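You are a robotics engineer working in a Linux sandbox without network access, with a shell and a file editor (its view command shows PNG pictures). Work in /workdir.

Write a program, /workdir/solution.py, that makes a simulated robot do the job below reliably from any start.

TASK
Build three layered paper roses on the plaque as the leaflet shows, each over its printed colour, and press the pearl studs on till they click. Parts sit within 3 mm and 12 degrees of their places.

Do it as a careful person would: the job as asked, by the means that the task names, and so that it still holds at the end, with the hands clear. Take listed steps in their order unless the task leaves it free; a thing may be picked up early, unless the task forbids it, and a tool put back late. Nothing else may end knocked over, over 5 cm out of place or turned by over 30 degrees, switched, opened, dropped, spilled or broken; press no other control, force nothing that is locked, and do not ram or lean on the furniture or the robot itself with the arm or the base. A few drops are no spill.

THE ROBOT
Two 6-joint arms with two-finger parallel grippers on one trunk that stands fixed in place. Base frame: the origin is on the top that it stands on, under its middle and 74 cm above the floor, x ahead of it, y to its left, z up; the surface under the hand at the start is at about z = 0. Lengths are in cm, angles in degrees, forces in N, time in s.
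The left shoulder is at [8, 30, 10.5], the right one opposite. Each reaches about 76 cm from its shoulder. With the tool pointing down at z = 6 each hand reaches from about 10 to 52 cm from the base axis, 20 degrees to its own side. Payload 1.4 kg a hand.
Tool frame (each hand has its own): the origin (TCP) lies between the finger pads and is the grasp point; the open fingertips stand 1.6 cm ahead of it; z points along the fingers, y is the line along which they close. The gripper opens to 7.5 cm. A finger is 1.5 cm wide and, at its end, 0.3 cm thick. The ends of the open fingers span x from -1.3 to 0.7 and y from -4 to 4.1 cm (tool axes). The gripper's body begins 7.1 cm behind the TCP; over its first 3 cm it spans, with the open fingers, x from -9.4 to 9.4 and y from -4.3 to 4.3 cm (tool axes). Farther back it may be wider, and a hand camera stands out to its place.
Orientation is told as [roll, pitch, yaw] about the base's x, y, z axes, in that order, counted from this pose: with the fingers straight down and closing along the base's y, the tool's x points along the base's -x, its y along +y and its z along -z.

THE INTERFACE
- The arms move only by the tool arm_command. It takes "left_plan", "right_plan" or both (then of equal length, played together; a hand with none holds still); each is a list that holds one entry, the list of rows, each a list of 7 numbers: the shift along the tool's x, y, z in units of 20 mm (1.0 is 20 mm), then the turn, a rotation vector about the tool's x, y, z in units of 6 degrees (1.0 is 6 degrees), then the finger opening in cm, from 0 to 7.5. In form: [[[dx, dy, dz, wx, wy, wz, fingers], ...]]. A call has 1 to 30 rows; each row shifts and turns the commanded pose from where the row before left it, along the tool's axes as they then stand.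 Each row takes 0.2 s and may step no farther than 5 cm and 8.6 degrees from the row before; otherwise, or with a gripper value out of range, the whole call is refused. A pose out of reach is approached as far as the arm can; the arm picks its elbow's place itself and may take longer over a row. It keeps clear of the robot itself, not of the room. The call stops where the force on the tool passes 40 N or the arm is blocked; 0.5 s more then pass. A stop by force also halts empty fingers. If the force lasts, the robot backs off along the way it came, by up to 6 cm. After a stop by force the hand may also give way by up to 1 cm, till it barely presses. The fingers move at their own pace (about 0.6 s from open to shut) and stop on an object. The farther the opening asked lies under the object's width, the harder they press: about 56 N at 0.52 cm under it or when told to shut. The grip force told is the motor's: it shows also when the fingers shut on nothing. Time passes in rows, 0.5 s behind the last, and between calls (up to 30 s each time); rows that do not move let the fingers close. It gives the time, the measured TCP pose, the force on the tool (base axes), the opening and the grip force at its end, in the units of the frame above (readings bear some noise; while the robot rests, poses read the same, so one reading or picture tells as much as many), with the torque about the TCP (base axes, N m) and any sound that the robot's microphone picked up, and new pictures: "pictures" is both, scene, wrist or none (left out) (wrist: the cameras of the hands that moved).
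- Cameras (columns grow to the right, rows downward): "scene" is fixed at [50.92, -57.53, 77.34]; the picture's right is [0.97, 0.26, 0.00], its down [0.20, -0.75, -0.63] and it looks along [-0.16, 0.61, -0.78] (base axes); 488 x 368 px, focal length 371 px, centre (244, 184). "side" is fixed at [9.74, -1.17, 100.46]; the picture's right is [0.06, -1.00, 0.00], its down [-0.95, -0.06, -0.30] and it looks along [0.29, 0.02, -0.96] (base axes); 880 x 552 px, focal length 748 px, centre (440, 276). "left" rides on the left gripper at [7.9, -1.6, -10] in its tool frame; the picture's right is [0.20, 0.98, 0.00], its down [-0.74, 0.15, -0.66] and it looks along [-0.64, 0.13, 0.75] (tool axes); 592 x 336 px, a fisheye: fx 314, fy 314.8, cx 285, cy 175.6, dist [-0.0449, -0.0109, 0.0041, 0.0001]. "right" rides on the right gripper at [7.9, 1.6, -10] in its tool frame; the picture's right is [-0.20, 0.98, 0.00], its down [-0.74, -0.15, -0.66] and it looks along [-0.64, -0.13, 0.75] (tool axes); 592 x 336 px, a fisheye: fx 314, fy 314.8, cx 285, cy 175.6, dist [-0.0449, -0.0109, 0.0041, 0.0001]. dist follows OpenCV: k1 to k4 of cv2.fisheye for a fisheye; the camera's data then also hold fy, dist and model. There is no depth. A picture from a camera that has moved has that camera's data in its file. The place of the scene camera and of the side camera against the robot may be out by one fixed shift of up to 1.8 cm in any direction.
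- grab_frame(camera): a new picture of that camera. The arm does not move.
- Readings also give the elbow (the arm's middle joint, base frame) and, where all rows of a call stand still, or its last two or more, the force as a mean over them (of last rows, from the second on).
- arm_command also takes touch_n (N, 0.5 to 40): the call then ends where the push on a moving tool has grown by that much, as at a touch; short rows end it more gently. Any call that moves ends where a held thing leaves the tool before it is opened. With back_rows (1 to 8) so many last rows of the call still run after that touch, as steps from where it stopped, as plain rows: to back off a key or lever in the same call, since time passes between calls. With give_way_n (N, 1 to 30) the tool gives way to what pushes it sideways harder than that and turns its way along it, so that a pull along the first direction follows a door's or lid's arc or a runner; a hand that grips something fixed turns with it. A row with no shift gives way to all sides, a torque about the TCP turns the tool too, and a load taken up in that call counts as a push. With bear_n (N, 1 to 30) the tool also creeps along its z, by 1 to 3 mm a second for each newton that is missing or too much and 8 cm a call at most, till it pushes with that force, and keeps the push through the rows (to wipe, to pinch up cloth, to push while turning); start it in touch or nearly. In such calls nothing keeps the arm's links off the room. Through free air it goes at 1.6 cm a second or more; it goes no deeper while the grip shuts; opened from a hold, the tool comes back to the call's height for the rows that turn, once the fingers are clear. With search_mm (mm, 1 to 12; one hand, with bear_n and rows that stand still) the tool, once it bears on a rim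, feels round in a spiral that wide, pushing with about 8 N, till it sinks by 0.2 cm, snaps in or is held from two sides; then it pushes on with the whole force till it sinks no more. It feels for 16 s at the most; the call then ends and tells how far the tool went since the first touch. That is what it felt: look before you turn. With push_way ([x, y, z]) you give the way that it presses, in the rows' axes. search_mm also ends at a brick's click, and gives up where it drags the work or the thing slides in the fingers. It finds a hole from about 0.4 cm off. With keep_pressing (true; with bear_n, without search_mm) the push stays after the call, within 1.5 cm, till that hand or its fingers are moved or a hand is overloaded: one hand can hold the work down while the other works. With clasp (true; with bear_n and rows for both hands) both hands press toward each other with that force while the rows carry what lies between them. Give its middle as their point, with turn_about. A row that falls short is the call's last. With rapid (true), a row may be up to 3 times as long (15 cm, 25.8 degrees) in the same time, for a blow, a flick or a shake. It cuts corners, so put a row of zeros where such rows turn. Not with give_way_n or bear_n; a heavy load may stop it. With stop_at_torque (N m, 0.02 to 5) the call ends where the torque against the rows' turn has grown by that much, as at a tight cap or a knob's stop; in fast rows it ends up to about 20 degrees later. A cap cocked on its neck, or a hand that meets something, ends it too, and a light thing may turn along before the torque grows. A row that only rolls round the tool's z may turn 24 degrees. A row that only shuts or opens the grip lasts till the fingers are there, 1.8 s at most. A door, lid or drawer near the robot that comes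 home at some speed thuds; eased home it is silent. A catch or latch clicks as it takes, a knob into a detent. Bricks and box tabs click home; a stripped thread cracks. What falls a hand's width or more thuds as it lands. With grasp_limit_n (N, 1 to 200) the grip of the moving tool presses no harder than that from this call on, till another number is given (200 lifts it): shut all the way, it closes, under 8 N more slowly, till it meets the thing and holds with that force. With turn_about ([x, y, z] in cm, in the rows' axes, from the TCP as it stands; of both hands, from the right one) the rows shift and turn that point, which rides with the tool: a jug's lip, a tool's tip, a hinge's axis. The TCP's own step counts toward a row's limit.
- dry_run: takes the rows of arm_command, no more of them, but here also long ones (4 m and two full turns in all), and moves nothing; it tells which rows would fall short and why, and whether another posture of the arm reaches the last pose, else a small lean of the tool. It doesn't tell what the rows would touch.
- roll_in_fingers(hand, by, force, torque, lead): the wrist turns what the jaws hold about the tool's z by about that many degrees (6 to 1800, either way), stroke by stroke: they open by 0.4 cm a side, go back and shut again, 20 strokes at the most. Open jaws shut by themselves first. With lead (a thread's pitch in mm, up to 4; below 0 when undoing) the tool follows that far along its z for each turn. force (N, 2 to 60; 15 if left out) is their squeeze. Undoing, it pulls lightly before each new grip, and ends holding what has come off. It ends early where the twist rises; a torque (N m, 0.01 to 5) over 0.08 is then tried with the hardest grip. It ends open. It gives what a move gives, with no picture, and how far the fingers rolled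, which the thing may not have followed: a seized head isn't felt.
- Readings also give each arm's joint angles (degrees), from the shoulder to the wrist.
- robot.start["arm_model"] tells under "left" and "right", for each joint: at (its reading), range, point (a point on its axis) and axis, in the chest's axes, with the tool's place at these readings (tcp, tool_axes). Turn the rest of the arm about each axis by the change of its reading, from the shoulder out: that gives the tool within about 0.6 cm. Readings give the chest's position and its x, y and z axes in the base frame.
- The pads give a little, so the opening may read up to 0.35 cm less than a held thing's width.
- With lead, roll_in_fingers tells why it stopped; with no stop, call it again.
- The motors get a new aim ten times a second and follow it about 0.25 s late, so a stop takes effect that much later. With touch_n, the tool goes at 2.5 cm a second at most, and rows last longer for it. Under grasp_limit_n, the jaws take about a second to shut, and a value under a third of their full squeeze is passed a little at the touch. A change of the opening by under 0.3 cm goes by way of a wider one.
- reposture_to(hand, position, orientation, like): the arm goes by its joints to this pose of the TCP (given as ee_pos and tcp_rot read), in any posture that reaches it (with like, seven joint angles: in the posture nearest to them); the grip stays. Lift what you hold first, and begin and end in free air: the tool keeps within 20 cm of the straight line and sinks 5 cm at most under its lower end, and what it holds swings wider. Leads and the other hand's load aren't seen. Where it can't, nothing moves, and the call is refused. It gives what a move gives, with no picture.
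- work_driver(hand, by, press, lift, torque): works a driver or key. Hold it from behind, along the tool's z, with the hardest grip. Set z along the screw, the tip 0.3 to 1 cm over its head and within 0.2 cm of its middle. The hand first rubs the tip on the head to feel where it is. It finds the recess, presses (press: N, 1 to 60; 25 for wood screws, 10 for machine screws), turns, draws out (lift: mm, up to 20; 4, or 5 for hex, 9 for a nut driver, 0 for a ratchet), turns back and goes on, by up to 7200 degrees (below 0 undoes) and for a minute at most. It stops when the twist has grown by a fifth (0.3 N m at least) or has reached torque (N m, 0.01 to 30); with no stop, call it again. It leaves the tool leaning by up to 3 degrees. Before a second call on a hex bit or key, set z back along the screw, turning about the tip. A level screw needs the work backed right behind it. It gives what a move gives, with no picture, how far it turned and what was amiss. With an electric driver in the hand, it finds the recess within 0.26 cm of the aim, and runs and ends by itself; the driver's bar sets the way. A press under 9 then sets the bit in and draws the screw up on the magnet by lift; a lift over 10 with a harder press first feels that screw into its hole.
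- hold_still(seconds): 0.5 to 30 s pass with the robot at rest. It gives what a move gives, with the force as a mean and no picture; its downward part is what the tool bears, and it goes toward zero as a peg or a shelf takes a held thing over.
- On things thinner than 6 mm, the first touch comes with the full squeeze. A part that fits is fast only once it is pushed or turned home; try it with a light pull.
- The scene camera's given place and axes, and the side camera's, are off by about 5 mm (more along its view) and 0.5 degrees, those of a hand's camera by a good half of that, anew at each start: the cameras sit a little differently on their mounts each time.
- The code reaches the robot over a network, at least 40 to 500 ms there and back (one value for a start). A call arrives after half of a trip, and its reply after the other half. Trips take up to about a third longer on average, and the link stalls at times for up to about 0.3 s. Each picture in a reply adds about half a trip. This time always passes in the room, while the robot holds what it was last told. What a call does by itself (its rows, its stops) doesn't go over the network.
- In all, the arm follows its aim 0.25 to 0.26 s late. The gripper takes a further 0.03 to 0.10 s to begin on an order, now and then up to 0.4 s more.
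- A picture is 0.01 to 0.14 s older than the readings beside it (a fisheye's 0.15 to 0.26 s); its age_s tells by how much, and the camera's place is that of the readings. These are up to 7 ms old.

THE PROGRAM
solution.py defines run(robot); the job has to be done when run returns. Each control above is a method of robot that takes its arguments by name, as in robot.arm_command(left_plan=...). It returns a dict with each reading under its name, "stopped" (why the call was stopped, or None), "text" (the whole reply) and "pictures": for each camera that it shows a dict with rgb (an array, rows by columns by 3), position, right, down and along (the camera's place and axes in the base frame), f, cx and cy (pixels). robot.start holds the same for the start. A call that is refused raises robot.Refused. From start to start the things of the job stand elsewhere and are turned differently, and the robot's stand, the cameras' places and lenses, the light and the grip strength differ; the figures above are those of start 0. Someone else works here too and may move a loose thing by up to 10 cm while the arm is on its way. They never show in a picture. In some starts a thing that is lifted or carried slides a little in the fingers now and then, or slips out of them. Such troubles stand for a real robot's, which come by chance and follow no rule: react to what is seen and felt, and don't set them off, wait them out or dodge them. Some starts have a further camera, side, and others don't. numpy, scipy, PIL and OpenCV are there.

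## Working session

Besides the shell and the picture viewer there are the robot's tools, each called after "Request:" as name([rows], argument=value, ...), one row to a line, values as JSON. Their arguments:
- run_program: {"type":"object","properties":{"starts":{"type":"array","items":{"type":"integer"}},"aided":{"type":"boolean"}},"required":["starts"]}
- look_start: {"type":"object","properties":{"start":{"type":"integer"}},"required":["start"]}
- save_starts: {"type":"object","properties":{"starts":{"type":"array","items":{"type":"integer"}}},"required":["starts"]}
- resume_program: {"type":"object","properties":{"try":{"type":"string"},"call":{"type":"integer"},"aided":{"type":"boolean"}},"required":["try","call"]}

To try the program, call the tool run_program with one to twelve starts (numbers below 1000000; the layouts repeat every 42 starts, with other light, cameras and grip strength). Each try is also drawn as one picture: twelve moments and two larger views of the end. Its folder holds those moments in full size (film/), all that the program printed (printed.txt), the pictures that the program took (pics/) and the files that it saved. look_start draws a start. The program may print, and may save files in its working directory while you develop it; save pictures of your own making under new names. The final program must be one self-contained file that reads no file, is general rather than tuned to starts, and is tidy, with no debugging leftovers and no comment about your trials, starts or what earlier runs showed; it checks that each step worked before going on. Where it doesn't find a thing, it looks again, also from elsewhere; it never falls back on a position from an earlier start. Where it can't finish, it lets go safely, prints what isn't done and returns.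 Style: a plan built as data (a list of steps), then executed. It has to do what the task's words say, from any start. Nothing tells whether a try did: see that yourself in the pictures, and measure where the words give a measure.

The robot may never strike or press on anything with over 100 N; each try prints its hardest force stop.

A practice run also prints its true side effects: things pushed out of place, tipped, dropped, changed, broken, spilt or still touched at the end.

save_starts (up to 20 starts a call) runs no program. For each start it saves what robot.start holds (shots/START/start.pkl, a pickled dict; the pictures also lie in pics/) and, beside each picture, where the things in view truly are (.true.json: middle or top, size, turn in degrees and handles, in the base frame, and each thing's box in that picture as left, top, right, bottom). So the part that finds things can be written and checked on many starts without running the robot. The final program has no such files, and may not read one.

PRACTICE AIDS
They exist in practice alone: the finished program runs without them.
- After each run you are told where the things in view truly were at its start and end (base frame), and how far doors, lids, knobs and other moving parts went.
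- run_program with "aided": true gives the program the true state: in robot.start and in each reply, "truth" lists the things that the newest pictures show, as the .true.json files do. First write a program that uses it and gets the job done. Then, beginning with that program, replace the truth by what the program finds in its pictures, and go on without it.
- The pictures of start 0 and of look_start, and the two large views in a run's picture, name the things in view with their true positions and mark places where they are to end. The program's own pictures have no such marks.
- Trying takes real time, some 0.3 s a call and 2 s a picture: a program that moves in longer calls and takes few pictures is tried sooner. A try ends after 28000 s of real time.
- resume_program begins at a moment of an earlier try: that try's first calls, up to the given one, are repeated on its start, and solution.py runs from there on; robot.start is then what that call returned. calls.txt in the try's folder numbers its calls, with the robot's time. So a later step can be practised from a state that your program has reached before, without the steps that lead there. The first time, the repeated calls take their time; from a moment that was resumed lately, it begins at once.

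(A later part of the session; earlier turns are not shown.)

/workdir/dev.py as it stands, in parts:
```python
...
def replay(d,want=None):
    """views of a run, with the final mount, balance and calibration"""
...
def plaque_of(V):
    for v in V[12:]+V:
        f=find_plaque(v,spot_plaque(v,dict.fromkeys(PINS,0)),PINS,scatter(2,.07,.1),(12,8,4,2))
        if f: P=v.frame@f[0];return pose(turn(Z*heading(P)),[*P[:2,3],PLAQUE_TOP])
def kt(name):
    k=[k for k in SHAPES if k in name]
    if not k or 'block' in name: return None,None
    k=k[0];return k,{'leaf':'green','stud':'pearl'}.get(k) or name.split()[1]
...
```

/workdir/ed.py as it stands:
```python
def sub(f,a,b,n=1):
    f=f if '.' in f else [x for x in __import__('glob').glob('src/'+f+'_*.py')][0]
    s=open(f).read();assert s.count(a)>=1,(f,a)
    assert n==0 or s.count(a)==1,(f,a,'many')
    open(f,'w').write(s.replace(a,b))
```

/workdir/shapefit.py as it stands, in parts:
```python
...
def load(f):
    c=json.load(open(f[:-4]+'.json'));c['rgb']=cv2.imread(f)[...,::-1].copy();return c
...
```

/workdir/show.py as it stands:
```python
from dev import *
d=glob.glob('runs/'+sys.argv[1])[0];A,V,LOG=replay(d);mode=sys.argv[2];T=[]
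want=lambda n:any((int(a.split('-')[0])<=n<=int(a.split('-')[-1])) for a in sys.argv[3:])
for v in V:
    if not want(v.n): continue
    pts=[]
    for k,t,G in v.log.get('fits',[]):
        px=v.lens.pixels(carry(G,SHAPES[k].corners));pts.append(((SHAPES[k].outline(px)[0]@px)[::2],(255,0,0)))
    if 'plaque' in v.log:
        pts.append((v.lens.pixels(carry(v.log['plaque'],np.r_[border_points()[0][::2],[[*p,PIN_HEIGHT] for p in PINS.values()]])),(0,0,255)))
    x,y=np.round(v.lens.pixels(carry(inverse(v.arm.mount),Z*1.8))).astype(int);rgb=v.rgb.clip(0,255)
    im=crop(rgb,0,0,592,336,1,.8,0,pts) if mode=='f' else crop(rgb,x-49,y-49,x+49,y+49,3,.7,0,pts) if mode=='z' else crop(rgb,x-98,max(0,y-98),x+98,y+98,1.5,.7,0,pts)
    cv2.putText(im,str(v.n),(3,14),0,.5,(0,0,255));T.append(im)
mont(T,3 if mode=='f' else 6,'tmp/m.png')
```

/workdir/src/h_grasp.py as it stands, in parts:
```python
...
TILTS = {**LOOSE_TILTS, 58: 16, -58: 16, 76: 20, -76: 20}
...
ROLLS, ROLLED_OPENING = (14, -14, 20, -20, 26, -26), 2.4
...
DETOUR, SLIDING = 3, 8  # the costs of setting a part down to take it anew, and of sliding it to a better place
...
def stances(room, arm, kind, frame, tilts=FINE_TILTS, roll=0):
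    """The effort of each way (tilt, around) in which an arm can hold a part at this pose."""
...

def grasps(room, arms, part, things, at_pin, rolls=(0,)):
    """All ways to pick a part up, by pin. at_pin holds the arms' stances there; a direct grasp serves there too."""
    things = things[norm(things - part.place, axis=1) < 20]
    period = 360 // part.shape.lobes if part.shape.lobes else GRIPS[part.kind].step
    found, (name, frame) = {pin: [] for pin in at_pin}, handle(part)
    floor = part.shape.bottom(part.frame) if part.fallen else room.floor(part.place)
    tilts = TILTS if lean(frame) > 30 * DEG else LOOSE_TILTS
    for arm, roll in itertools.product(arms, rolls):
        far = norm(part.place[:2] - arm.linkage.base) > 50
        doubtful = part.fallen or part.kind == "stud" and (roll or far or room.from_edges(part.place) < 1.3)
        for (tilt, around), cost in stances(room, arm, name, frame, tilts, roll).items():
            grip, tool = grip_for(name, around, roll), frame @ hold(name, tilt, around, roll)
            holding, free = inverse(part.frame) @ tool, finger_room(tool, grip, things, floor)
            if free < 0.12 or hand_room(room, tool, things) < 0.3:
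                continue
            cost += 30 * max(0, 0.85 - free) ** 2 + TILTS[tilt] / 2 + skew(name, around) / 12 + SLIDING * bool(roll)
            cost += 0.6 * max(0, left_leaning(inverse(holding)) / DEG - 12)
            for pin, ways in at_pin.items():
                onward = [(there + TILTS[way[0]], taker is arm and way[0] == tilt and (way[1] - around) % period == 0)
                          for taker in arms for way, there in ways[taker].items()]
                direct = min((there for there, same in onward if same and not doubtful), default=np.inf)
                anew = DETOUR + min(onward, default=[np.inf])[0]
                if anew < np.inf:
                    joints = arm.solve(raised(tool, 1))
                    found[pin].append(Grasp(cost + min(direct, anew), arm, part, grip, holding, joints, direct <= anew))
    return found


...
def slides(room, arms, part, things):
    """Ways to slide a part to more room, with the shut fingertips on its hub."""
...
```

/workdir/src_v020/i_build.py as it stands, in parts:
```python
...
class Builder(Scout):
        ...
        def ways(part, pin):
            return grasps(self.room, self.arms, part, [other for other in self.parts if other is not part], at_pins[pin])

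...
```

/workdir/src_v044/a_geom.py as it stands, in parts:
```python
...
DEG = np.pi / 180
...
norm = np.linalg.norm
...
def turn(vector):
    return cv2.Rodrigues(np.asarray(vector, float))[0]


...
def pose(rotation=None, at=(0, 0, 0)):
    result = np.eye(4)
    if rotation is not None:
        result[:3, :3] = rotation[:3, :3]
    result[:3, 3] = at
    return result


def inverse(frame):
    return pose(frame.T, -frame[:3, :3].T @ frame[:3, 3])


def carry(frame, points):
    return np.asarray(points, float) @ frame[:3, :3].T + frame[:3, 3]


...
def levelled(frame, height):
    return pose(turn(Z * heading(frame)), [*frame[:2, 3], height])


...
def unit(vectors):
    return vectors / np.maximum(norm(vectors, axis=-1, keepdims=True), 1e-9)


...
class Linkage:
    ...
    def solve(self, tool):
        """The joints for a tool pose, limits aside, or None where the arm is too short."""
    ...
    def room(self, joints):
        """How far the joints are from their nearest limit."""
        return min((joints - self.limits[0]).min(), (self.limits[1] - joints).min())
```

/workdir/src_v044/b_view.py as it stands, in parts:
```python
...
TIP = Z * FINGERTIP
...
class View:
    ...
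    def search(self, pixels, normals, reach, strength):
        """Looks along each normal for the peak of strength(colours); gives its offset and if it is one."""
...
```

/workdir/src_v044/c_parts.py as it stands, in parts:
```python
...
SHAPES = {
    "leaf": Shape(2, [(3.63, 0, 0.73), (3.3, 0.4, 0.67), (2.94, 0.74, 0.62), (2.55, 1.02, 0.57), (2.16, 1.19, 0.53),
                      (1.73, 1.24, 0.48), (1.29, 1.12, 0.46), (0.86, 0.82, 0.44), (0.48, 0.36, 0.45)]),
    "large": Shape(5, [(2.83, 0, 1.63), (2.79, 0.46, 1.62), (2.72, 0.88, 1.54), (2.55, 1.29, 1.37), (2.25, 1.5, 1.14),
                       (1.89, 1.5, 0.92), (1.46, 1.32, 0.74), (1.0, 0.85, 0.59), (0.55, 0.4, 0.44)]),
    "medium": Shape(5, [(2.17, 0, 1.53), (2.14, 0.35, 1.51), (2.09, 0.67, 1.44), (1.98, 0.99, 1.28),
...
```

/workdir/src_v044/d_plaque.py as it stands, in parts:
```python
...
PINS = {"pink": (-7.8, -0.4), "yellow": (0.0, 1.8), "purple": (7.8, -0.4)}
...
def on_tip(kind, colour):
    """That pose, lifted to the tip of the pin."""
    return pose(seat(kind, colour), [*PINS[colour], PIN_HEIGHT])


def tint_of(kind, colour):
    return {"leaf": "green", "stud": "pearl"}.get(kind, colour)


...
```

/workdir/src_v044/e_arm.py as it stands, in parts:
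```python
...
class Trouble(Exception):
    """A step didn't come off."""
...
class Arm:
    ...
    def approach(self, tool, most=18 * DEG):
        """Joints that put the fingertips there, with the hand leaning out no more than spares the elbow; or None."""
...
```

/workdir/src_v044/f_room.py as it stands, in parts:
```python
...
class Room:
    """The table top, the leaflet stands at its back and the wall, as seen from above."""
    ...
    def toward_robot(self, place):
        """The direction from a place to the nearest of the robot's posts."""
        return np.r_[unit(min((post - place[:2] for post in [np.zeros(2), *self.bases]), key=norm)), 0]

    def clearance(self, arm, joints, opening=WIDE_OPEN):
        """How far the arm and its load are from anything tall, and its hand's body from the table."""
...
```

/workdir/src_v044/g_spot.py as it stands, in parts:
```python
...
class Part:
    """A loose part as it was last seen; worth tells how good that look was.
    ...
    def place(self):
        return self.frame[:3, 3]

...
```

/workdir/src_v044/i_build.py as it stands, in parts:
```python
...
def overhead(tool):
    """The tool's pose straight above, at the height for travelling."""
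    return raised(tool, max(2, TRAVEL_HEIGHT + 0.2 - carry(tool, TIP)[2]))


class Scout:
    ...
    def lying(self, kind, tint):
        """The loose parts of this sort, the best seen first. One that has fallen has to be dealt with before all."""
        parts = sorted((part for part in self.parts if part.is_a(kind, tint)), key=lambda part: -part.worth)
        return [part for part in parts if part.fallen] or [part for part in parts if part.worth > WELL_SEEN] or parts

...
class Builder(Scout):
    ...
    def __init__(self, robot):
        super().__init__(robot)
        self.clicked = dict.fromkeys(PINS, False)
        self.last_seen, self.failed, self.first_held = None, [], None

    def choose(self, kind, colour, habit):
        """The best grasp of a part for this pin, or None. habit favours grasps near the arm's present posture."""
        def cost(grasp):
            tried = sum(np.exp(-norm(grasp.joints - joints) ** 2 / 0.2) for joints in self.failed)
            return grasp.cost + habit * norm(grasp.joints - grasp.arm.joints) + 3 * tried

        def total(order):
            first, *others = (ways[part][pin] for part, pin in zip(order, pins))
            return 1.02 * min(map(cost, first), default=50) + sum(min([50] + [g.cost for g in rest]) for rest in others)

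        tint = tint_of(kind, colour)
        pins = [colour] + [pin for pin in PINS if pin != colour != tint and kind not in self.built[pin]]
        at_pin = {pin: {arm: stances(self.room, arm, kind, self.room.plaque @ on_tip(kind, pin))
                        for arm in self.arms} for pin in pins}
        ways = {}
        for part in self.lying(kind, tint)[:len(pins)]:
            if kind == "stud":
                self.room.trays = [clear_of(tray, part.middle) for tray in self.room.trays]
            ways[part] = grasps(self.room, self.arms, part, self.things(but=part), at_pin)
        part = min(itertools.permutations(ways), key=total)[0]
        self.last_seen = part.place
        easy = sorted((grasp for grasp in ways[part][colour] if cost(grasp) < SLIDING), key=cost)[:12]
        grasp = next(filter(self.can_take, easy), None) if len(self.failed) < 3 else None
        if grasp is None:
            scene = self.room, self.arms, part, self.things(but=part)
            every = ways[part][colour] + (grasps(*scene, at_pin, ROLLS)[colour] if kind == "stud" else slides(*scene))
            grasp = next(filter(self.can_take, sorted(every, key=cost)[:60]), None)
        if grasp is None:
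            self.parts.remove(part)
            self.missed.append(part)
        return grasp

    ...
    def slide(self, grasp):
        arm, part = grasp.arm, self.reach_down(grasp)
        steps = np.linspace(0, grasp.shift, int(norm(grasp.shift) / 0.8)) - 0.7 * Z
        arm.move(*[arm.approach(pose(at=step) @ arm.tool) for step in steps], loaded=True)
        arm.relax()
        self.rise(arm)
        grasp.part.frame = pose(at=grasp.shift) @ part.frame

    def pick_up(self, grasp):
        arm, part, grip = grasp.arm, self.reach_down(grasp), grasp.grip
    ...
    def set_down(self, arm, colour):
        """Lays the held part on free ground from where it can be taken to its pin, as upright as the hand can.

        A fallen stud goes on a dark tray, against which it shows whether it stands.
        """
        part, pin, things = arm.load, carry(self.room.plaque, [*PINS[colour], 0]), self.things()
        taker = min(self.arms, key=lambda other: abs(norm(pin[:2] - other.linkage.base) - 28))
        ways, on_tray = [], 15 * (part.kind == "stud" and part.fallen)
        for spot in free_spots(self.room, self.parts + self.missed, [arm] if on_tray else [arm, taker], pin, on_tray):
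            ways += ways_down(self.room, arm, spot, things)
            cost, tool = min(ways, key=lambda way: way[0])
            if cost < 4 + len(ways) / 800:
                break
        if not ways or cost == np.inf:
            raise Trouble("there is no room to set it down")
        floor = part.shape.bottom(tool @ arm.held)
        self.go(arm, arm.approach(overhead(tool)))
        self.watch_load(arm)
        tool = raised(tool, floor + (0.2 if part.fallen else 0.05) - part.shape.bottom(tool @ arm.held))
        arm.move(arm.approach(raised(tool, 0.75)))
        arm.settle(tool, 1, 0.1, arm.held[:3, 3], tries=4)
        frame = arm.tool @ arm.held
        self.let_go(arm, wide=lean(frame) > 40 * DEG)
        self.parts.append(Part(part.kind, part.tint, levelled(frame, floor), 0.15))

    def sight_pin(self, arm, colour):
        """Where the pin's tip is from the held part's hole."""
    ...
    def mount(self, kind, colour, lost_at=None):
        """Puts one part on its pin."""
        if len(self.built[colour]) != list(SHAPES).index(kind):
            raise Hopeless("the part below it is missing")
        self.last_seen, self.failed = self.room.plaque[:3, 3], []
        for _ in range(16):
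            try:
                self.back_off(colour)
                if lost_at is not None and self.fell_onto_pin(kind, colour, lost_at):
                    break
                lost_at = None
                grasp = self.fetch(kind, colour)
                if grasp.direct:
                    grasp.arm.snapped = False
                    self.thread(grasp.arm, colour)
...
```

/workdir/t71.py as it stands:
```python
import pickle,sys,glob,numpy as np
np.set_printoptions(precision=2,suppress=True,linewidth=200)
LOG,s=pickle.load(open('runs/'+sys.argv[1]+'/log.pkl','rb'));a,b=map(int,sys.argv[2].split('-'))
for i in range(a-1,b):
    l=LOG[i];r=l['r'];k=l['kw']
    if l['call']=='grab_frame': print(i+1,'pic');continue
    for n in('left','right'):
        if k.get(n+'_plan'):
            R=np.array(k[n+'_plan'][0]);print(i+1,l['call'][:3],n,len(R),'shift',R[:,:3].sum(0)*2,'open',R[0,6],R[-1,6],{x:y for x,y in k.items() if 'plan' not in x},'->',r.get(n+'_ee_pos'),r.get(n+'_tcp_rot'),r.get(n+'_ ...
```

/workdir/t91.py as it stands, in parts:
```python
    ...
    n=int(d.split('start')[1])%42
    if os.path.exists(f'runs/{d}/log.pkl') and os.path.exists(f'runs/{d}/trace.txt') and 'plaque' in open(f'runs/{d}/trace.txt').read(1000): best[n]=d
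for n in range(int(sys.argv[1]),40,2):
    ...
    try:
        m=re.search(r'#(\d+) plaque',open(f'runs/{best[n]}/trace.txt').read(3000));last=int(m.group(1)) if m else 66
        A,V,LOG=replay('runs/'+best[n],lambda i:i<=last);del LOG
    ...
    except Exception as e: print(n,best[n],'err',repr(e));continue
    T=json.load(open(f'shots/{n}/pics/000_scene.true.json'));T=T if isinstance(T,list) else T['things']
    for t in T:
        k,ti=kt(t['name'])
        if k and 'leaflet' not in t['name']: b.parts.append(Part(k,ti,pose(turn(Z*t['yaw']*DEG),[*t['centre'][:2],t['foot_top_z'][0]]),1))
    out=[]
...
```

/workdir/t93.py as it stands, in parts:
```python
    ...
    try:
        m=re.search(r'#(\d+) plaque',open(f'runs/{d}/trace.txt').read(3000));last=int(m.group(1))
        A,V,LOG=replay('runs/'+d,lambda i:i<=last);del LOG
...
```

```bash
cd /workdir && rm -f tmp/m.png; python show.py 044_start141 m 881-942 1002 1030-1062 1170-1180; cp tmp/m.png tmp/m1.png; grep -v " rim \|held\|  down\|tip" runs/044_start141/trace.txt | awk '/MOUNT stud purple/{f=1} f' | cut -c1-130 | head -40; grep "^#89[2-9]\|^#9[0-2]" runs/044_start141/trace.txt | cut -c1-120
```

```text
#1180 MOUNT stud purple
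#1180   search stud pearl [35.96 -9.56  1.60]
#1196     clues ['0.99P', '0.96P', '0.97P', '0.97P']
#1196   EXAMINE stud pearl [36.72 -2.16  2.36] -> (array([29.60, -6.15,  2.37]), 0, True, True) None
#1197   choose right cost 3.4 tilt 0 spin 24 direct 0 1.5 [29.60 -6.15  1.66]  lean 0
#1201     follow 0.86 False [29.25 -6.25  2.37]
#1202   choose right cost 3.7 tilt 10 spin 21 direct 0 1.5 [29.25 -6.25  1.66]  lean 0
#1204     follow 0.82 False [29.35 -6.25  2.37]
#1212 SECURE small purple
#1223   set down [ 35.97 -32.02   0.40] tool lean 11 part lean 1 [-3.00 25.00 85.00 79.00 -3.00 -3.00] None
#1227   =>  
#1227   turns [-4, 0, -2, 0] 
#1228   choose right cost 0.0 tilt 0 spin -2 direct 1 1.4 [ 35.97 -32.02   0.40]  lean 0
#1232   search stud pearl [ 35.97 -32.02   0.40]
#1248     clues ['0.94', '0.92', '0.95', '0.94']
#1248   EXAMINE stud pearl [ 35.97 -32.02   0.40] -> (array([ 36.24, -32.42,   1.11]), 89, True, False) None
#1249   choose right cost 12.1 tilt 69 spin -7 direct 0 1.5 [ 36.95 -32.49   1.09]  lean 89
#1253     follow 0.95 False [ 36.19 -32.57   1.11]
#1254   choose right cost 12.1 tilt 69 spin -6 direct 0 1.5 [ 36.90 -32.64   1.09]  lean 89
#1256     follow 0.94 False [ 35.99 -32.57   1.11]
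#1276   set down [ 29.97 -38.28   0.40] tool lean 38 part lean 35 [-43.00  23.00 101.00  81.00  23.00 -33.00] None
#1277   choose right cost 0.0 tilt 0 spin -6 direct 1 1.4 [ 29.97 -38.28   0.40]  lean 0
#1282   choose right cost 0.0 tilt 0 spin -5 direct 1 1.4 [ 30.21 -38.76   0.41]  lean 0
#1297   over [26 21 91 68 -3 -1]
#1312   =>  
#1312 SECURE stud purple
#1316   =>  
#1316   turns [2, 0, 0, 0, 0] 
#1323       arm_command ['heard: snap']
#1326   pressed [-1.3, -0.7, -3.9]
#1330   =>  
#1330   turns [2, 0, 0, 0, 0] 
#892     rim 1.00
#892   =>  
#892     rim 1.00
#892     rim 0.97
#892     rim 0.43
#892   turns [-2, -2, -2, -10, 0] 
#892   STRAIGHTEN small yellow -0.1745329251994323
#898     down [ 0.17  0.12  0.18] 77
#900     down [ 0.06  0.04  0.01] 77
#901     down [ 0.08  0.14 -0.03] 77
#911     rim 1.00
#911   =>  
#911     rim 1.00
#911     rim 0.97
#911     rim 0.40
#911   turns [0, 0, -2, 14, 0] 
#911   STRAIGHTEN small yellow 0.24434609527920736
#917     down [ 0.10  0.15  0.27] 77
#919     down [ 0.01  0.06  0.03] 77
#920     down [ 0.05  0.05  0.03] 77
#921       arm_command ['heard: pop']
```

View /workdir/tmp/m1.png

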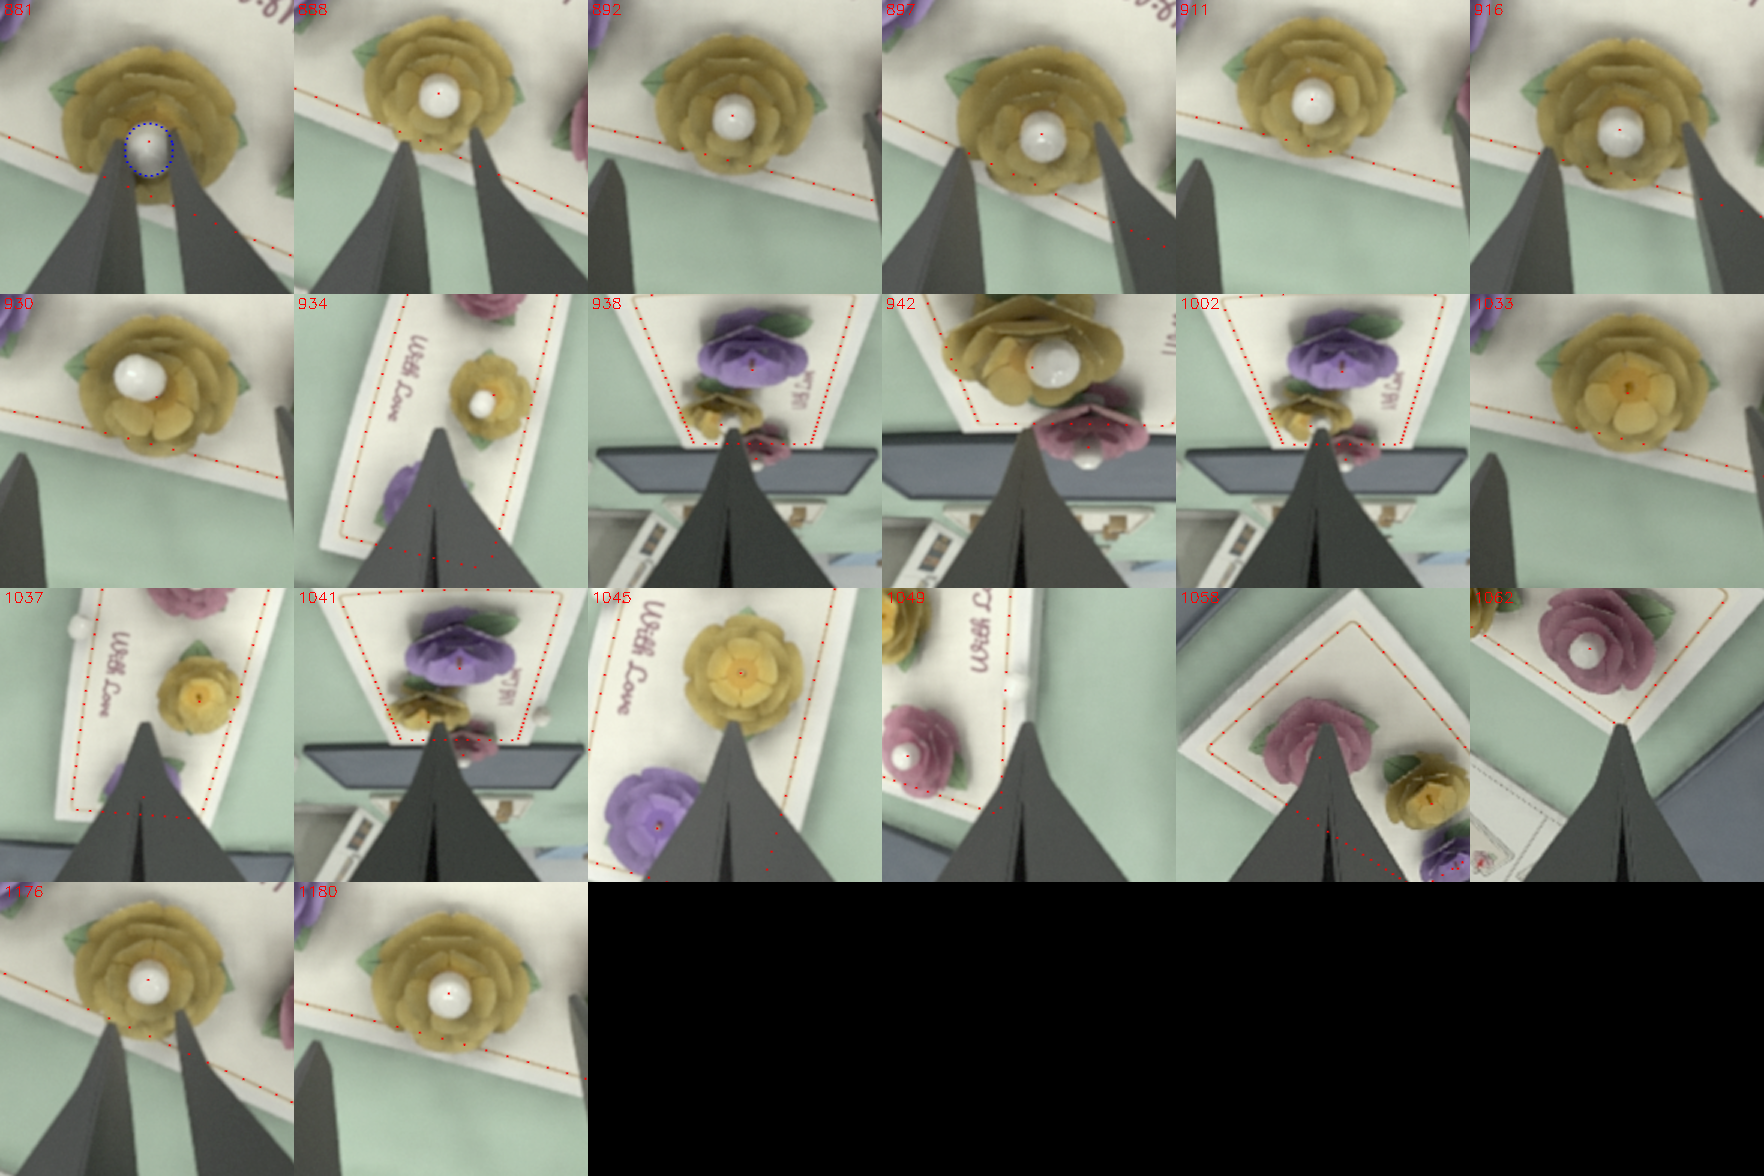

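```bash
cd /workdir && python - <<'E'
from ed import *
sub('h','''def grasps(room, arms, part, things, at_pin, rolls=(0,)):''','''def grasps(room, arms, part, things, at_pin, detour, rolls=(0,)):''')
sub('h','anew = DETOUR + min(','anew = detour + min(')
sub('i','''        self.last_seen, self.failed, self.first_held = None, [], None
''','''        self.last_seen, self.failed, self.first_held = None, [], None
        self.times_slid = self.times_set_down = 0
''')
sub('i','''        """The best grasp of a part for this pin, or None. habit favours grasps near the arm's present posture."""
        def cost(grasp):
            tried = sum(np.exp(-norm(grasp.joints - joints) ** 2 / 0.2) for joints in self.failed)
            return grasp.cost + habit * norm(grasp.joints - grasp.arm.joints) + 3 * tried
''','''        """The best grasp of a part for this pin, or None. habit favours grasps near the arm's present posture.

        What has been tried without getting the part there costs more each time.
        """
        def cost(grasp):
            tried = sum(np.exp(-norm(grasp.joints - joints) ** 2 / 0.2) for joints in self.failed)
            slid = 0 if grasp.shift is None else self.times_slid
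            return grasp.cost + habit * norm(grasp.joints - grasp.arm.joints) + 3 * tried + slid ** 2
''')
sub('i','''        ways = {}
        for part in self.lying''','''        ways, detour = {}, DETOUR + self.times_set_down ** 2 / 2
        for part in self.lying''')
sub('i','self.things(but=part), at_pin)','self.things(but=part), at_pin, detour)')
sub('i','''            every = ways[part][colour] + (grasps(*scene, at_pin, ROLLS)[colour] if kind == "stud" else slides(*scene))
            grasp = next(filter(self.can_take, sorted(every, key=cost)[:60]), None)
''','''            further = grasps(*scene, at_pin, detour, ROLLS)[colour] if kind == "stud" else slides(*scene)
            grasp = next(filter(self.can_take, sorted(ways[part][colour] + further, key=cost)[:60]), None)
''')
sub('i','''        grasp.part.frame = pose(at=grasp.shift) @ part.frame
''','''        grasp.part.frame = pose(at=grasp.shift) @ part.frame
        self.times_slid += 1
''')
sub('i','''        self.parts.append(Part(part.kind, part.tint, levelled(frame, floor), 0.15))
''','''        self.parts.append(Part(part.kind, part.tint, levelled(frame, floor), 0.15))
        self.times_set_down += not part.fallen
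''')
sub('i','''        self.last_seen, self.failed = self.room.plaque[:3, 3], []
''','''        self.last_seen, self.failed = self.room.plaque[:3, 3], []
        self.times_slid = self.times_set_down = 0
''')
sub('i','''        """
        part, pin, things = arm.load, carry(self.room.plaque, [*PINS[colour], 0]), self.things()
        taker = min(self.arms, key=lambda other: abs(norm(pin[:2] - other.linkage.base) - 28))
''','''        """
        def effort_at_pin(other):
            there = stances(self.room, other, part.kind, self.room.plaque @ on_tip(part.kind, colour))
            least = min((cost + TILTS[way[0]] for way, cost in there.items()), default=np.inf)
            return max(least, 1) + abs(norm(pin[:2] - other.linkage.base) - 28) / 20

        part, pin, things = arm.load, carry(self.room.plaque, [*PINS[colour], 0]), self.things()
        taker = min(self.arms, key=effort_at_pin)
''')
E
cat > t95.py <<'E'
# offline: the planning loop with ideal hands
from dev import *
import re
best={}
for d in sorted(os.listdir('runs')):
    n=int(d.split('start')[1])%42
    if os.path.exists(f'runs/{d}/log.pkl') and os.path.exists(f'runs/{d}/trace.txt') and 'plaque [' in open(f'runs/{d}/trace.txt').read(1000): best[n]=d
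rng=np.random.default_rng(int(sys.argv[1]))
noise=float(sys.argv[2])
class Sim(Builder):
    def can_take(s,g):
        tool=g.part.frame@g.hold
        return all(g.arm.approach(f) is not None for f in (tool,overhead(tool)))
    def go(s,arm,j,**k):
        if j is None: raise Trouble('no way')
        arm.joints=j
    def watch_load(s,*a,**k): pass
    def let_go(s,arm,wide=False): arm.load=None
for n in map(int,sys.argv[3:]):
    m=re.search(r'#(\d+) plaque',open(f'runs/{best[n]}/trace.txt').read(3000));last=int(m.group(1)) if m else 66
    A,V,LOG=replay('runs/'+best[n],lambda i:i<=last);del LOG
    b=Sim.__new__(Sim);b.arms=list(A.values());b.parts=[];b.missed=[];b.built={c:[] for c in PINS}
    b.room=room=Room(V,[a.linkage.base for a in b.arms],plaque_of(V))
    room.plaque=pose(at=[*rng.normal(0,noise,2),0])@room.plaque
    for a in b.arms:
        a.move=lambda *j,**k:True
        def settle(tool,*x,a=a,**k): a.joints=a.approach(tool)
        a.settle=settle
    T=json.load(open(f'shots/{n}/pics/000_scene.true.json'));T=T if isinstance(T,list) else T['things']
    for t in T:
        k,ti=kt(t['name'])
        if k and 'leaflet' not in t['name']: b.parts.append(Part(k,ti,pose(turn(Z*t['yaw']*DEG),[*t['centre'][:2],t['foot_top_z'][0]]),1))
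    out=[]
    for k in SHAPES:
        for c in PINS:
            b.failed=[];b.times_slid=b.times_set_down=0;story=''
            if not b.lying(k,tint_of(k,c)): b.built[c].append(k);continue
            for i in range(10):
                g=b.choose(k,c,.1)
                if i==0: at=b.last_seen
                if g is None: story+=' NONE!!';break
                if g.shift is not None:
                    g.part.frame=pose(at=g.shift*(1-.9/norm(g.shift)))@g.part.frame;b.times_slid+=1;story+=' S';continue
                b.parts.remove(g.part)
                if g.direct: story+=' D%.0f'%g.cost;break
                g.arm.load,g.arm.held,g.arm.width=g.part,inverse(g.hold),g.grip.width;story+=' %s%.0f'%(g.arm.name[0],g.cost)
                try: b.set_down(g.arm,c)
                except Trouble as e: story+=' !!'+str(e);g.arm.load=None;break
            else: story+=' LOOP!!'
            if i>1 or '!' in story or g.cost>7: out.append('%s(%.0f,%.0f)%s'%(k,*at[:2],story))
            b.built[c].append(k)
    print(n,'; '.join(out),flush=True)
E
export OMP_NUM_THREADS=1 OPENBLAS_NUM_THREADS=1; (timeout 300 python t95.py 0 0 12 $(seq 0 2 10) $(seq 14 2 38) > tmp/o0.txt 2>&1 &  timeout 300 python t95.py 1 0 21 $(seq 1 2 19) $(seq 23 2 39) > tmp/o1.txt 2>&1; wait); sort -n tmp/o0.txt tmp/o1.txt | cut -c1-260
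```

```text
0 medium(50,-27) S r9 D0
1 leaf(15,31) NONE!!; medium(21,-18) S l10 D0
2 leaf(26,17) S l3 D0
3 leaf(20,31) l8 l7 D2; leaf(50,16) S l3 D0
4 
5 leaf(33,28) S l3 D0
6 
7 
8 medium(62,-21) S r5 D0
9 
10 
11 medium(23,-25) S S D1
12 leaf(59,52) S S l11 D1
13 leaf(13,13) S D9
14 
15 leaf(25,21) S l3 D0
16 medium(63,-29) S r5 D0
17 
18 large(25,29) S l5 D0
19 large(62,57) S l8 D0
20 large(42,22) D7
21 leaf(49,3) l6 r5 D2
22 
23 
24 
25 
26 leaf(26,33) S l4 D0; medium(25,-37) S D8
27 
28 small(61,-41) S r6 D0
29 medium(21,-32) S r4 D0
30 
31 
32 
33 leaf(63,32) S l5 D0
34 
35 
36 large(16,29) S l5 D0; small(13,-26) S r4 D0
37 
38 
39 large(14,41) S l5 D0; stud(51,-18) D11
```

```bash
cd /workdir && grep "choose\|SLIDE\|MOUNT\|search" runs/043_start127/trace.txt | head -16 | cut -c1-130; python - <<'E'
s=open('t95.py').read()
s=s[:s.index("    out=[]")]+'''    P=[p for p in b.parts]
    for k in SHAPES:
        at_pin={pin:{arm:stances(room,arm,k,room.plaque@on_tip(k,pin)) for arm in b.arms} for pin in PINS}
        for p in [p for p in b.parts if p.kind==k]:
            pin=p.tint if p.tint in PINS else 'yellow';ap={pin:at_pin[pin]};F=p.frame;res=[]
            for i in range(8):
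                p.frame=pose(at=[*rng.normal(0,.3*(i>0),2),0])@F@pose(turn(Z*rng.normal(0,.04)))
                sc=room,b.arms,p,b.things(but=p)
                g=[x for x in grasps(*sc,ap,3)[pin] if b.can_take(x)]
                if i==0 and len(g)>8: break
                s=grasps(*sc,ap,3,ROLLS)[pin] if k=='stud' else slides(*sc)
                res.append('%d+%d/%d'%(len(g),sum(map(b.can_take,s)),len(s)))
                if i==0 and len(s)>30: break
            p.frame=F
            if len(res)>1: print(n,k,np.round(F[:2,3]),*res,flush=True)
        b.parts=[p for p in b.parts if p.kind!=k]
'''
open('t96.py','w').write(s)
E
export OMP_NUM_THREADS=1 OPENBLAS_NUM_THREADS=1; (timeout 200 python t96.py 0 0 1 3 8 12 16 19 > tmp/o0.txt 2>&1 &  timeout 200 python t96.py 1 0 28 29 30 33 39 26 > tmp/o1.txt 2>&1; wait); sort -n tmp/o0.txt tmp/o1.txt | cut -c1-260
```

```text
#55 MOUNT leaf pink
#59   choose left cost 12.3 tilt 19 spin 43 direct 0 0 [ 15.09  30.66   0.00] [-1.29  4.83  0.00] lean 0
#64   choose left cost 12.0 tilt 18 spin 42 direct 0 0 [ 15.17  31.10   0.01] [-1.29  4.83  0.00] lean 1
#64   SLIDE
#74   choose left cost 10.1 tilt 18 spin -38 direct 0 0 [13.89 36.09 -0.05] [ 1.29  4.83  0.00] lean 1
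#80   choose left cost 1.7 tilt 10 spin -5 direct 1 1.5 [ 34.25  38.99   0.00]  lean 0
#85   choose left cost 1.7 tilt 10 spin -8 direct 1 1.5 [34.09 38.99 -0.00]  lean 0
#118 MOUNT leaf yellow
#119   choose left cost 0.2 tilt 0 spin 43 direct 1 1.5 [ 40.62  28.05   0.37]  lean 0
#124   choose left cost 0.2 tilt 0 spin 43 direct 1 1.5 [ 40.72  27.96   0.37]  lean 0
#157 MOUNT leaf purple
#158   choose left cost 10.8 tilt 19 spin -36 direct 0 0 [13.65 35.06 -0.03] [ 1.29  4.83  0.00] lean 0
#163   choose left cost 10.9 tilt 20 spin -36 direct 0 0 [13.65 35.07 -0.01] [ 1.94  7.24  0.00] lean 2
#163   SLIDE
#173   choose left cost 4.9 tilt 32 spin 38 direct 0 1.5 [15.53 42.42 -0.02]  lean 1
#179   choose left cost 5.6 tilt 32 spin 38 direct 0 1.5 [15.05 41.31 -0.06]  lean 0
1 leaf [15. 31.] 0+0/12 0+2/13 0+1/15 0+0/11 0+3/22 0+1/15 0+2/16 0+0/11
3 stud [ 65. -31.] 0+9/9 0+5/5 0+5/5 0+7/7 0+3/3 0+8/8 0+10/10 0+8/8
8 medium [ 62. -21.] 6+23/23 6+24/24 5+24/24 6+23/23 2+20/20 4+23/23 6+22/22 11+23/23
12 leaf [59. 52.] 2+26/26 2+25/25 2+26/26 5+27/27 2+26/26 2+25/25 3+24/24 2+21/21
16 medium [ 63. -29.] 1+11/11 2+11/11 2+11/11 1+10/10 2+11/11 2+11/11 2+11/11 2+11/11
19 large [62. 57.] 2+4/4 1+4/4 3+5/5 1+4/4 1+4/4 2+4/4 2+4/4 2+4/4
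26 large [55. 22.] 8+23/23 12+22/22 3+30/30 11+17/17 4+30/30 7+30/30 12+22/22 10+25/25
28 small [ 61. -41.] 1+14/14 1+13/13 1+14/14 0+14/14 0+13/13 0+13/13 1+13/13 1+13/13
29 medium [ 21. -32.] 1+14/16 2+15/17 1+19/24 2+10/10 1+17/23 1+15/17 1+14/16 1+15/17
30 stud [ 54. -27.] 3+11/11 0+0/0 3+23/23 15+75/75 0+0/0 3+18/18 7+39/39 0+0/0
33 leaf [63. 32.] 1+10/10 1+10/10 1+10/10 1+9/9 1+10/10 0+9/9 1+10/10 1+11/11
33 stud [ 36. -30.] 0+6/6 14+86/86 5+0/0 0+4/4 2+17/17 0+7/7 20+74/74 0+0/0
39 large [14. 41.] 2+16/17 1+18/21 1+20/24 6+13/13 1+18/21 1+19/23 1+21/22 4+18/19
```

```bash
cd /workdir && sed -n '/    def solve(self, tool, room/,/def approach/p' src/e_arm.py; python - <<'E'
s=open('t95.py').read()
s=s[:s.index("    out=[]")]+'''    p=min(b.parts,key=lambda p:norm(p.place[:2]-[15,31]));print(p.place,np.round(b.arms[0].linkage.limits/DEG))
    for g in sorted(slides(room,b.arms,p,b.things(but=p)),key=lambda g:g.cost):
        a=g.arm;tool=p.frame@g.hold;nearer = pose(at=1.2 * room.toward_robot(p.place) - 0.3 * Z) @ tool
        print('%.1f'%g.cost,a.name,np.round(g.joints/DEG),np.round(g.shift,1),[None if (j:=a.approach(f)) is None else np.round(j/DEG).astype(int).tolist() for f in (overhead(tool),overhead(nearer),nearer,tool)])
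'''
open('t97.py','w').write(s)
E
python t97.py 0 0 1; grep -n "^ *\(5[5-9]\|6[0-4]\)\b" runs/043_start127/calls.txt | cut -c1-100; python t71.py 043_start127 60-70 | cut -c1-200 | head -24
```

```text
    def solve(self, tool, room=3 * DEG):
        """The joint readings that truly put the tool there, or None."""
        hand = nudged(np.eye(4), self.error[6:12])
        true = self.linkage.solve(inverse(self.footing(self.error)) @ tool @ inverse(hand))
        plain = self.linkage.solve(tool)
        if true is None or plain is None:
            return None
        joints = true - joint_errors(true - joint_errors(true, self.error), self.error)
        return joints if min(self.linkage.room(joints), self.linkage.room(plain) - DEG) > room else None

    def approach(self, tool, most=18 * DEG):
[15.4 31.1  0. ] [[-173.  -88.    2.  -88.  -88. -118.]
 [ 148.  118.  175.   88.   88.  118.]]
10.3 left [ 17.   7. 132.  77.   8.  77.] [-1.9  7.2  0. ] [None, None, [18, 7, 136, 73, 8, 76], [17, 9, 133, 75, 8, 76]]
10.9 left [ 34.   5. 135.  78.   0.  87.] [-1.9  7.2  0. ] [None, None, [36, 4, 139, 74, 1, 86], [34, 6, 136, 75, 0, 87]]
11.0 left [ 16.   7. 132.  82.   8. 101.] [-1.9  7.2  0. ] [None, None, [16, 6, 136, 78, 9, 101], [16, 8, 133, 79, 8, 101]]
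11.1 left [ 51.   8. 138.  76.  -9.  74.] [-1.9  7.2  0. ] [None, None, [53, 9, 141, 72, -7, 72], [51, 10, 139, 73, -9, 74]]
11.1 left [  9.   6. 132.  81. -17. -97.] [-1.9  7.2  0. ] [None, None, [9, 6, 136, 77, -17, -98], [9, 8, 133, 78, -17, -97]]
11.2 left [ -9.   6. 134.  78.  -8. -83.] [-1.9  7.2  0. ] [None, None, [-10, 6, 138, 74, -9, -82], [-9, 7, 135, 75, -8, -83]]
11.6 left [ 33.   4. 135.  82.  -0. 111.] [-1.9  7.2  0. ] [None, None, [34, 4, 139, 79, 1, 110], [33, 6, 136, 80, 0, 111]]
11.7 left [ 26.   4. 134.  78. -25. -86.] [-1.9  7.2  0. ] [None, None, [27, 4, 138, 75, -24, -87], [26, 5, 136, 75, -25, -86]]
11.8 left [ -1.   6. 133.  80.  17.  91.] [-1.9  7.2  0. ] [None, None, [-1, 5, 137, 76, 16, 91], [-1, 7, 134, 77, 17, 91]]
11.9 left [-25.  11. 135.  76.   1. -71.] [-1.9  7.2  0. ] [None, None, [-27, 11, 138, 72, 0, -70], [-25, 12, 136, 74, 1, -71]]
13.1 left [  -7.    6.  134.   82.   -8. -108.] [-1.2  2.2  0. ] [None, None, [-8, 5, 138, 78, -9, -107], [-7, 7, 135, 80, -8, -108]]
15.9 left [ 40.   6. 136.  80. -31. -98.] [-1.2  2.2  0. ] [None, None, [42, 6, 139, 77, -29, -100], [40, 7, 137, 78, -31, -98]]
55:55 89.4 s grab_frame
56:56 99.0 s reposture_to
57:57 99.3 s dry_run
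58:58 104.5 s arm_command
59:59 104.7 s dry_run
60:60 105.5 s reposture_to
61:61 105.7 s dry_run
62:62 111.1 s arm_command
63:63 111.1 s grab_frame
64:64 113.8 s dry_run
61 dry left 15 shift [23.04 -9.8  13.99] open 0.0 0.0 {} -> None None None None None
62 arm left 24 shift [23.52 -9.71 14.9 ] open 0.0 0.0 {'grasp_limit_n': 200} -> [15.81, 30.47, 8.82] [17.5, 19.1, 67.1] 0.0 38.5 111.1
63 pic
64 dry left 30 shift [-2.07 -1.13  3.78] open 0.0 0.0 {} -> None None None None None
65 arm left 5 shift [-3.14 -1.18  4.73] open 0.0 0.0 {} -> [15.73, 30.94, 3.81] [20.0, 20.6, 67.8] 0.0 38.6 115.4
66 pic
67 arm left 4 shift [-0.59 -0.4   0.95] open 0.0 0.0 {} -> [15.83, 31.13, 2.6] [22.0, 21.8, 68.3] 0.0 38.2 116.9
68 arm left 4 shift [-0.17 -0.27  0.3 ] open 0.0 0.0 {} -> [15.95, 31.18, 2.22] [22.2, 22.0, 68.4] 0.0 38.5 118.3
69 arm left 3 shift [ 0.23 -0.11 -0.44] open 0.0 0.0 {} -> [15.97, 31.14, 2.25] [22.1, 22.0, 68.4] 0.0 38.1 119.5
70 arm left 14 shift [-5.08  3.02  0.21] open 0.0 0.0 {} -> [14.4, 35.47, 2.09] [22.6, 23.6, 68.9] 0.0 38.9 122.8
```

```bash
cd /workdir && sed -n '/^class Linkage/,/^class \|^def /p' src/*.py | sed -n '/def solve/,/def room/p'; cat >> t97.py <<'E'
    for g in sorted(slides(room,b.arms,p,b.things(but=p)),key=lambda g:g.cost)[:2]:
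        a=g.arm;tool=overhead(p.frame@g.hold);tip=carry(tool,TIP);axis = np.cross(unit(np.r_[tip[:2] - a.linkage.base, 0]), Z)
        for ang in (-12,-8,-4,0,4,8,12,16):
            t=pose(turn(axis * ang*DEG), tip) @ pose(at=-tip) @ tool;j=a.solve(t,-9)
            print(ang,None if j is None else (np.round(j/DEG),round(a.linkage.room(j)/DEG),round(room.clearance(a,j,0),1)),a.linkage.solve(t) is None)
E
python t97.py 0 0 1 | tail -16; sed -n '/    def room(self/,/^$/p' src/*.py
```

```text
    def solve(self, tool):
        """The joints for a tool pose, limits aside, or None where the arm is too short."""
        wrist = carry(tool, self.wrist) - [*self.base, 0]
        swing = np.arctan2(wrist[1], wrist[0])
        rest = turn(-Z * swing) @ tool[:3, :3] @ TOOL_DOWN
        pitched = np.arctan2(rest[0, 2], rest[2, 2])
        roll, spin = -np.arcsin(np.clip(rest[1, 2], -1, 1)), np.arctan2(rest[1, 0], rest[1, 1])
        out = norm(wrist[:2]) + self.neck * np.sin(pitched) - self.shoulder[0]
        up = wrist[2] + self.neck * np.cos(pitched) - self.shoulder[2]
        cosine = (out ** 2 + up ** 2 - self.upper ** 2 - self.fore ** 2) / (2 * self.upper * self.fore)
        if abs(cosine) > 1:
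            return None
        bent = np.arccos(cosine)
        shoulder = np.arctan2(out, up) - np.arctan2(self.fore * np.sin(bent), self.upper + self.fore * cosine)
        elbow = bent - self.crook
        return np.array([swing, shoulder, elbow, pitched + np.pi - shoulder - elbow, roll, spin])

    def room(self, joints):
-12 (array([ 16.,  13., 121.,  95.,   8.,  78.]), -7, np.float64(6.3)) False
-8 (array([ 16.,   9., 123.,  94.,   8.,  78.]), -6, np.float64(5.7)) False
-4 (array([ 17.,   5., 124.,  92.,   8.,  77.]), -4, np.float64(4.1)) False
0 (array([ 17.,   1., 125.,  91.,   8.,  77.]), -3, np.float64(2.4)) False
4 (array([ 17.,  -3., 126.,  89.,   8.,  76.]), -1, np.float64(0.6)) False
8 (array([ 18.,  -7., 128.,  88.,   7.,  75.]), 0, np.float64(-1.1)) False
12 (array([ 18., -12., 129.,  87.,   7.,  74.]), 1, np.float64(-2.9)) False
16 (array([ 19., -16., 130.,  86.,   7.,  73.]), 2, np.float64(-4.8)) False
-12 (array([ 31.,   9., 124.,  96.,   1.,  93.]), -8, np.float64(5.6)) False
-8 (array([ 32.,   5., 125.,  94.,   1.,  91.]), -6, np.float64(4.1)) False
-4 (array([ 33.,   2., 127.,  93.,   1.,  89.]), -5, np.float64(2.6)) False
0 (array([ 34.,  -2., 128.,  92.,   0.,  87.]), -4, np.float64(1.0)) False
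4 (array([ 35.,  -6., 129.,  90.,  -1.,  85.]), -2, np.float64(-0.5)) False
8 (array([ 37.,  -9., 130.,  89.,  -1.,  83.]), -1, np.float64(-2.1)) False
12 (array([ 39., -13., 132.,  88.,  -2.,  80.]), 0, np.float64(-3.6)) False
16 (array([ 40., -16., 133.,  87.,  -3.,  78.]), 1, np.float64(-5.2)) False
    def room(self, joints):
        """How far the joints are from their nearest limit."""
        return min((joints - self.limits[0]).min(), (self.limits[1] - joints).min())
```

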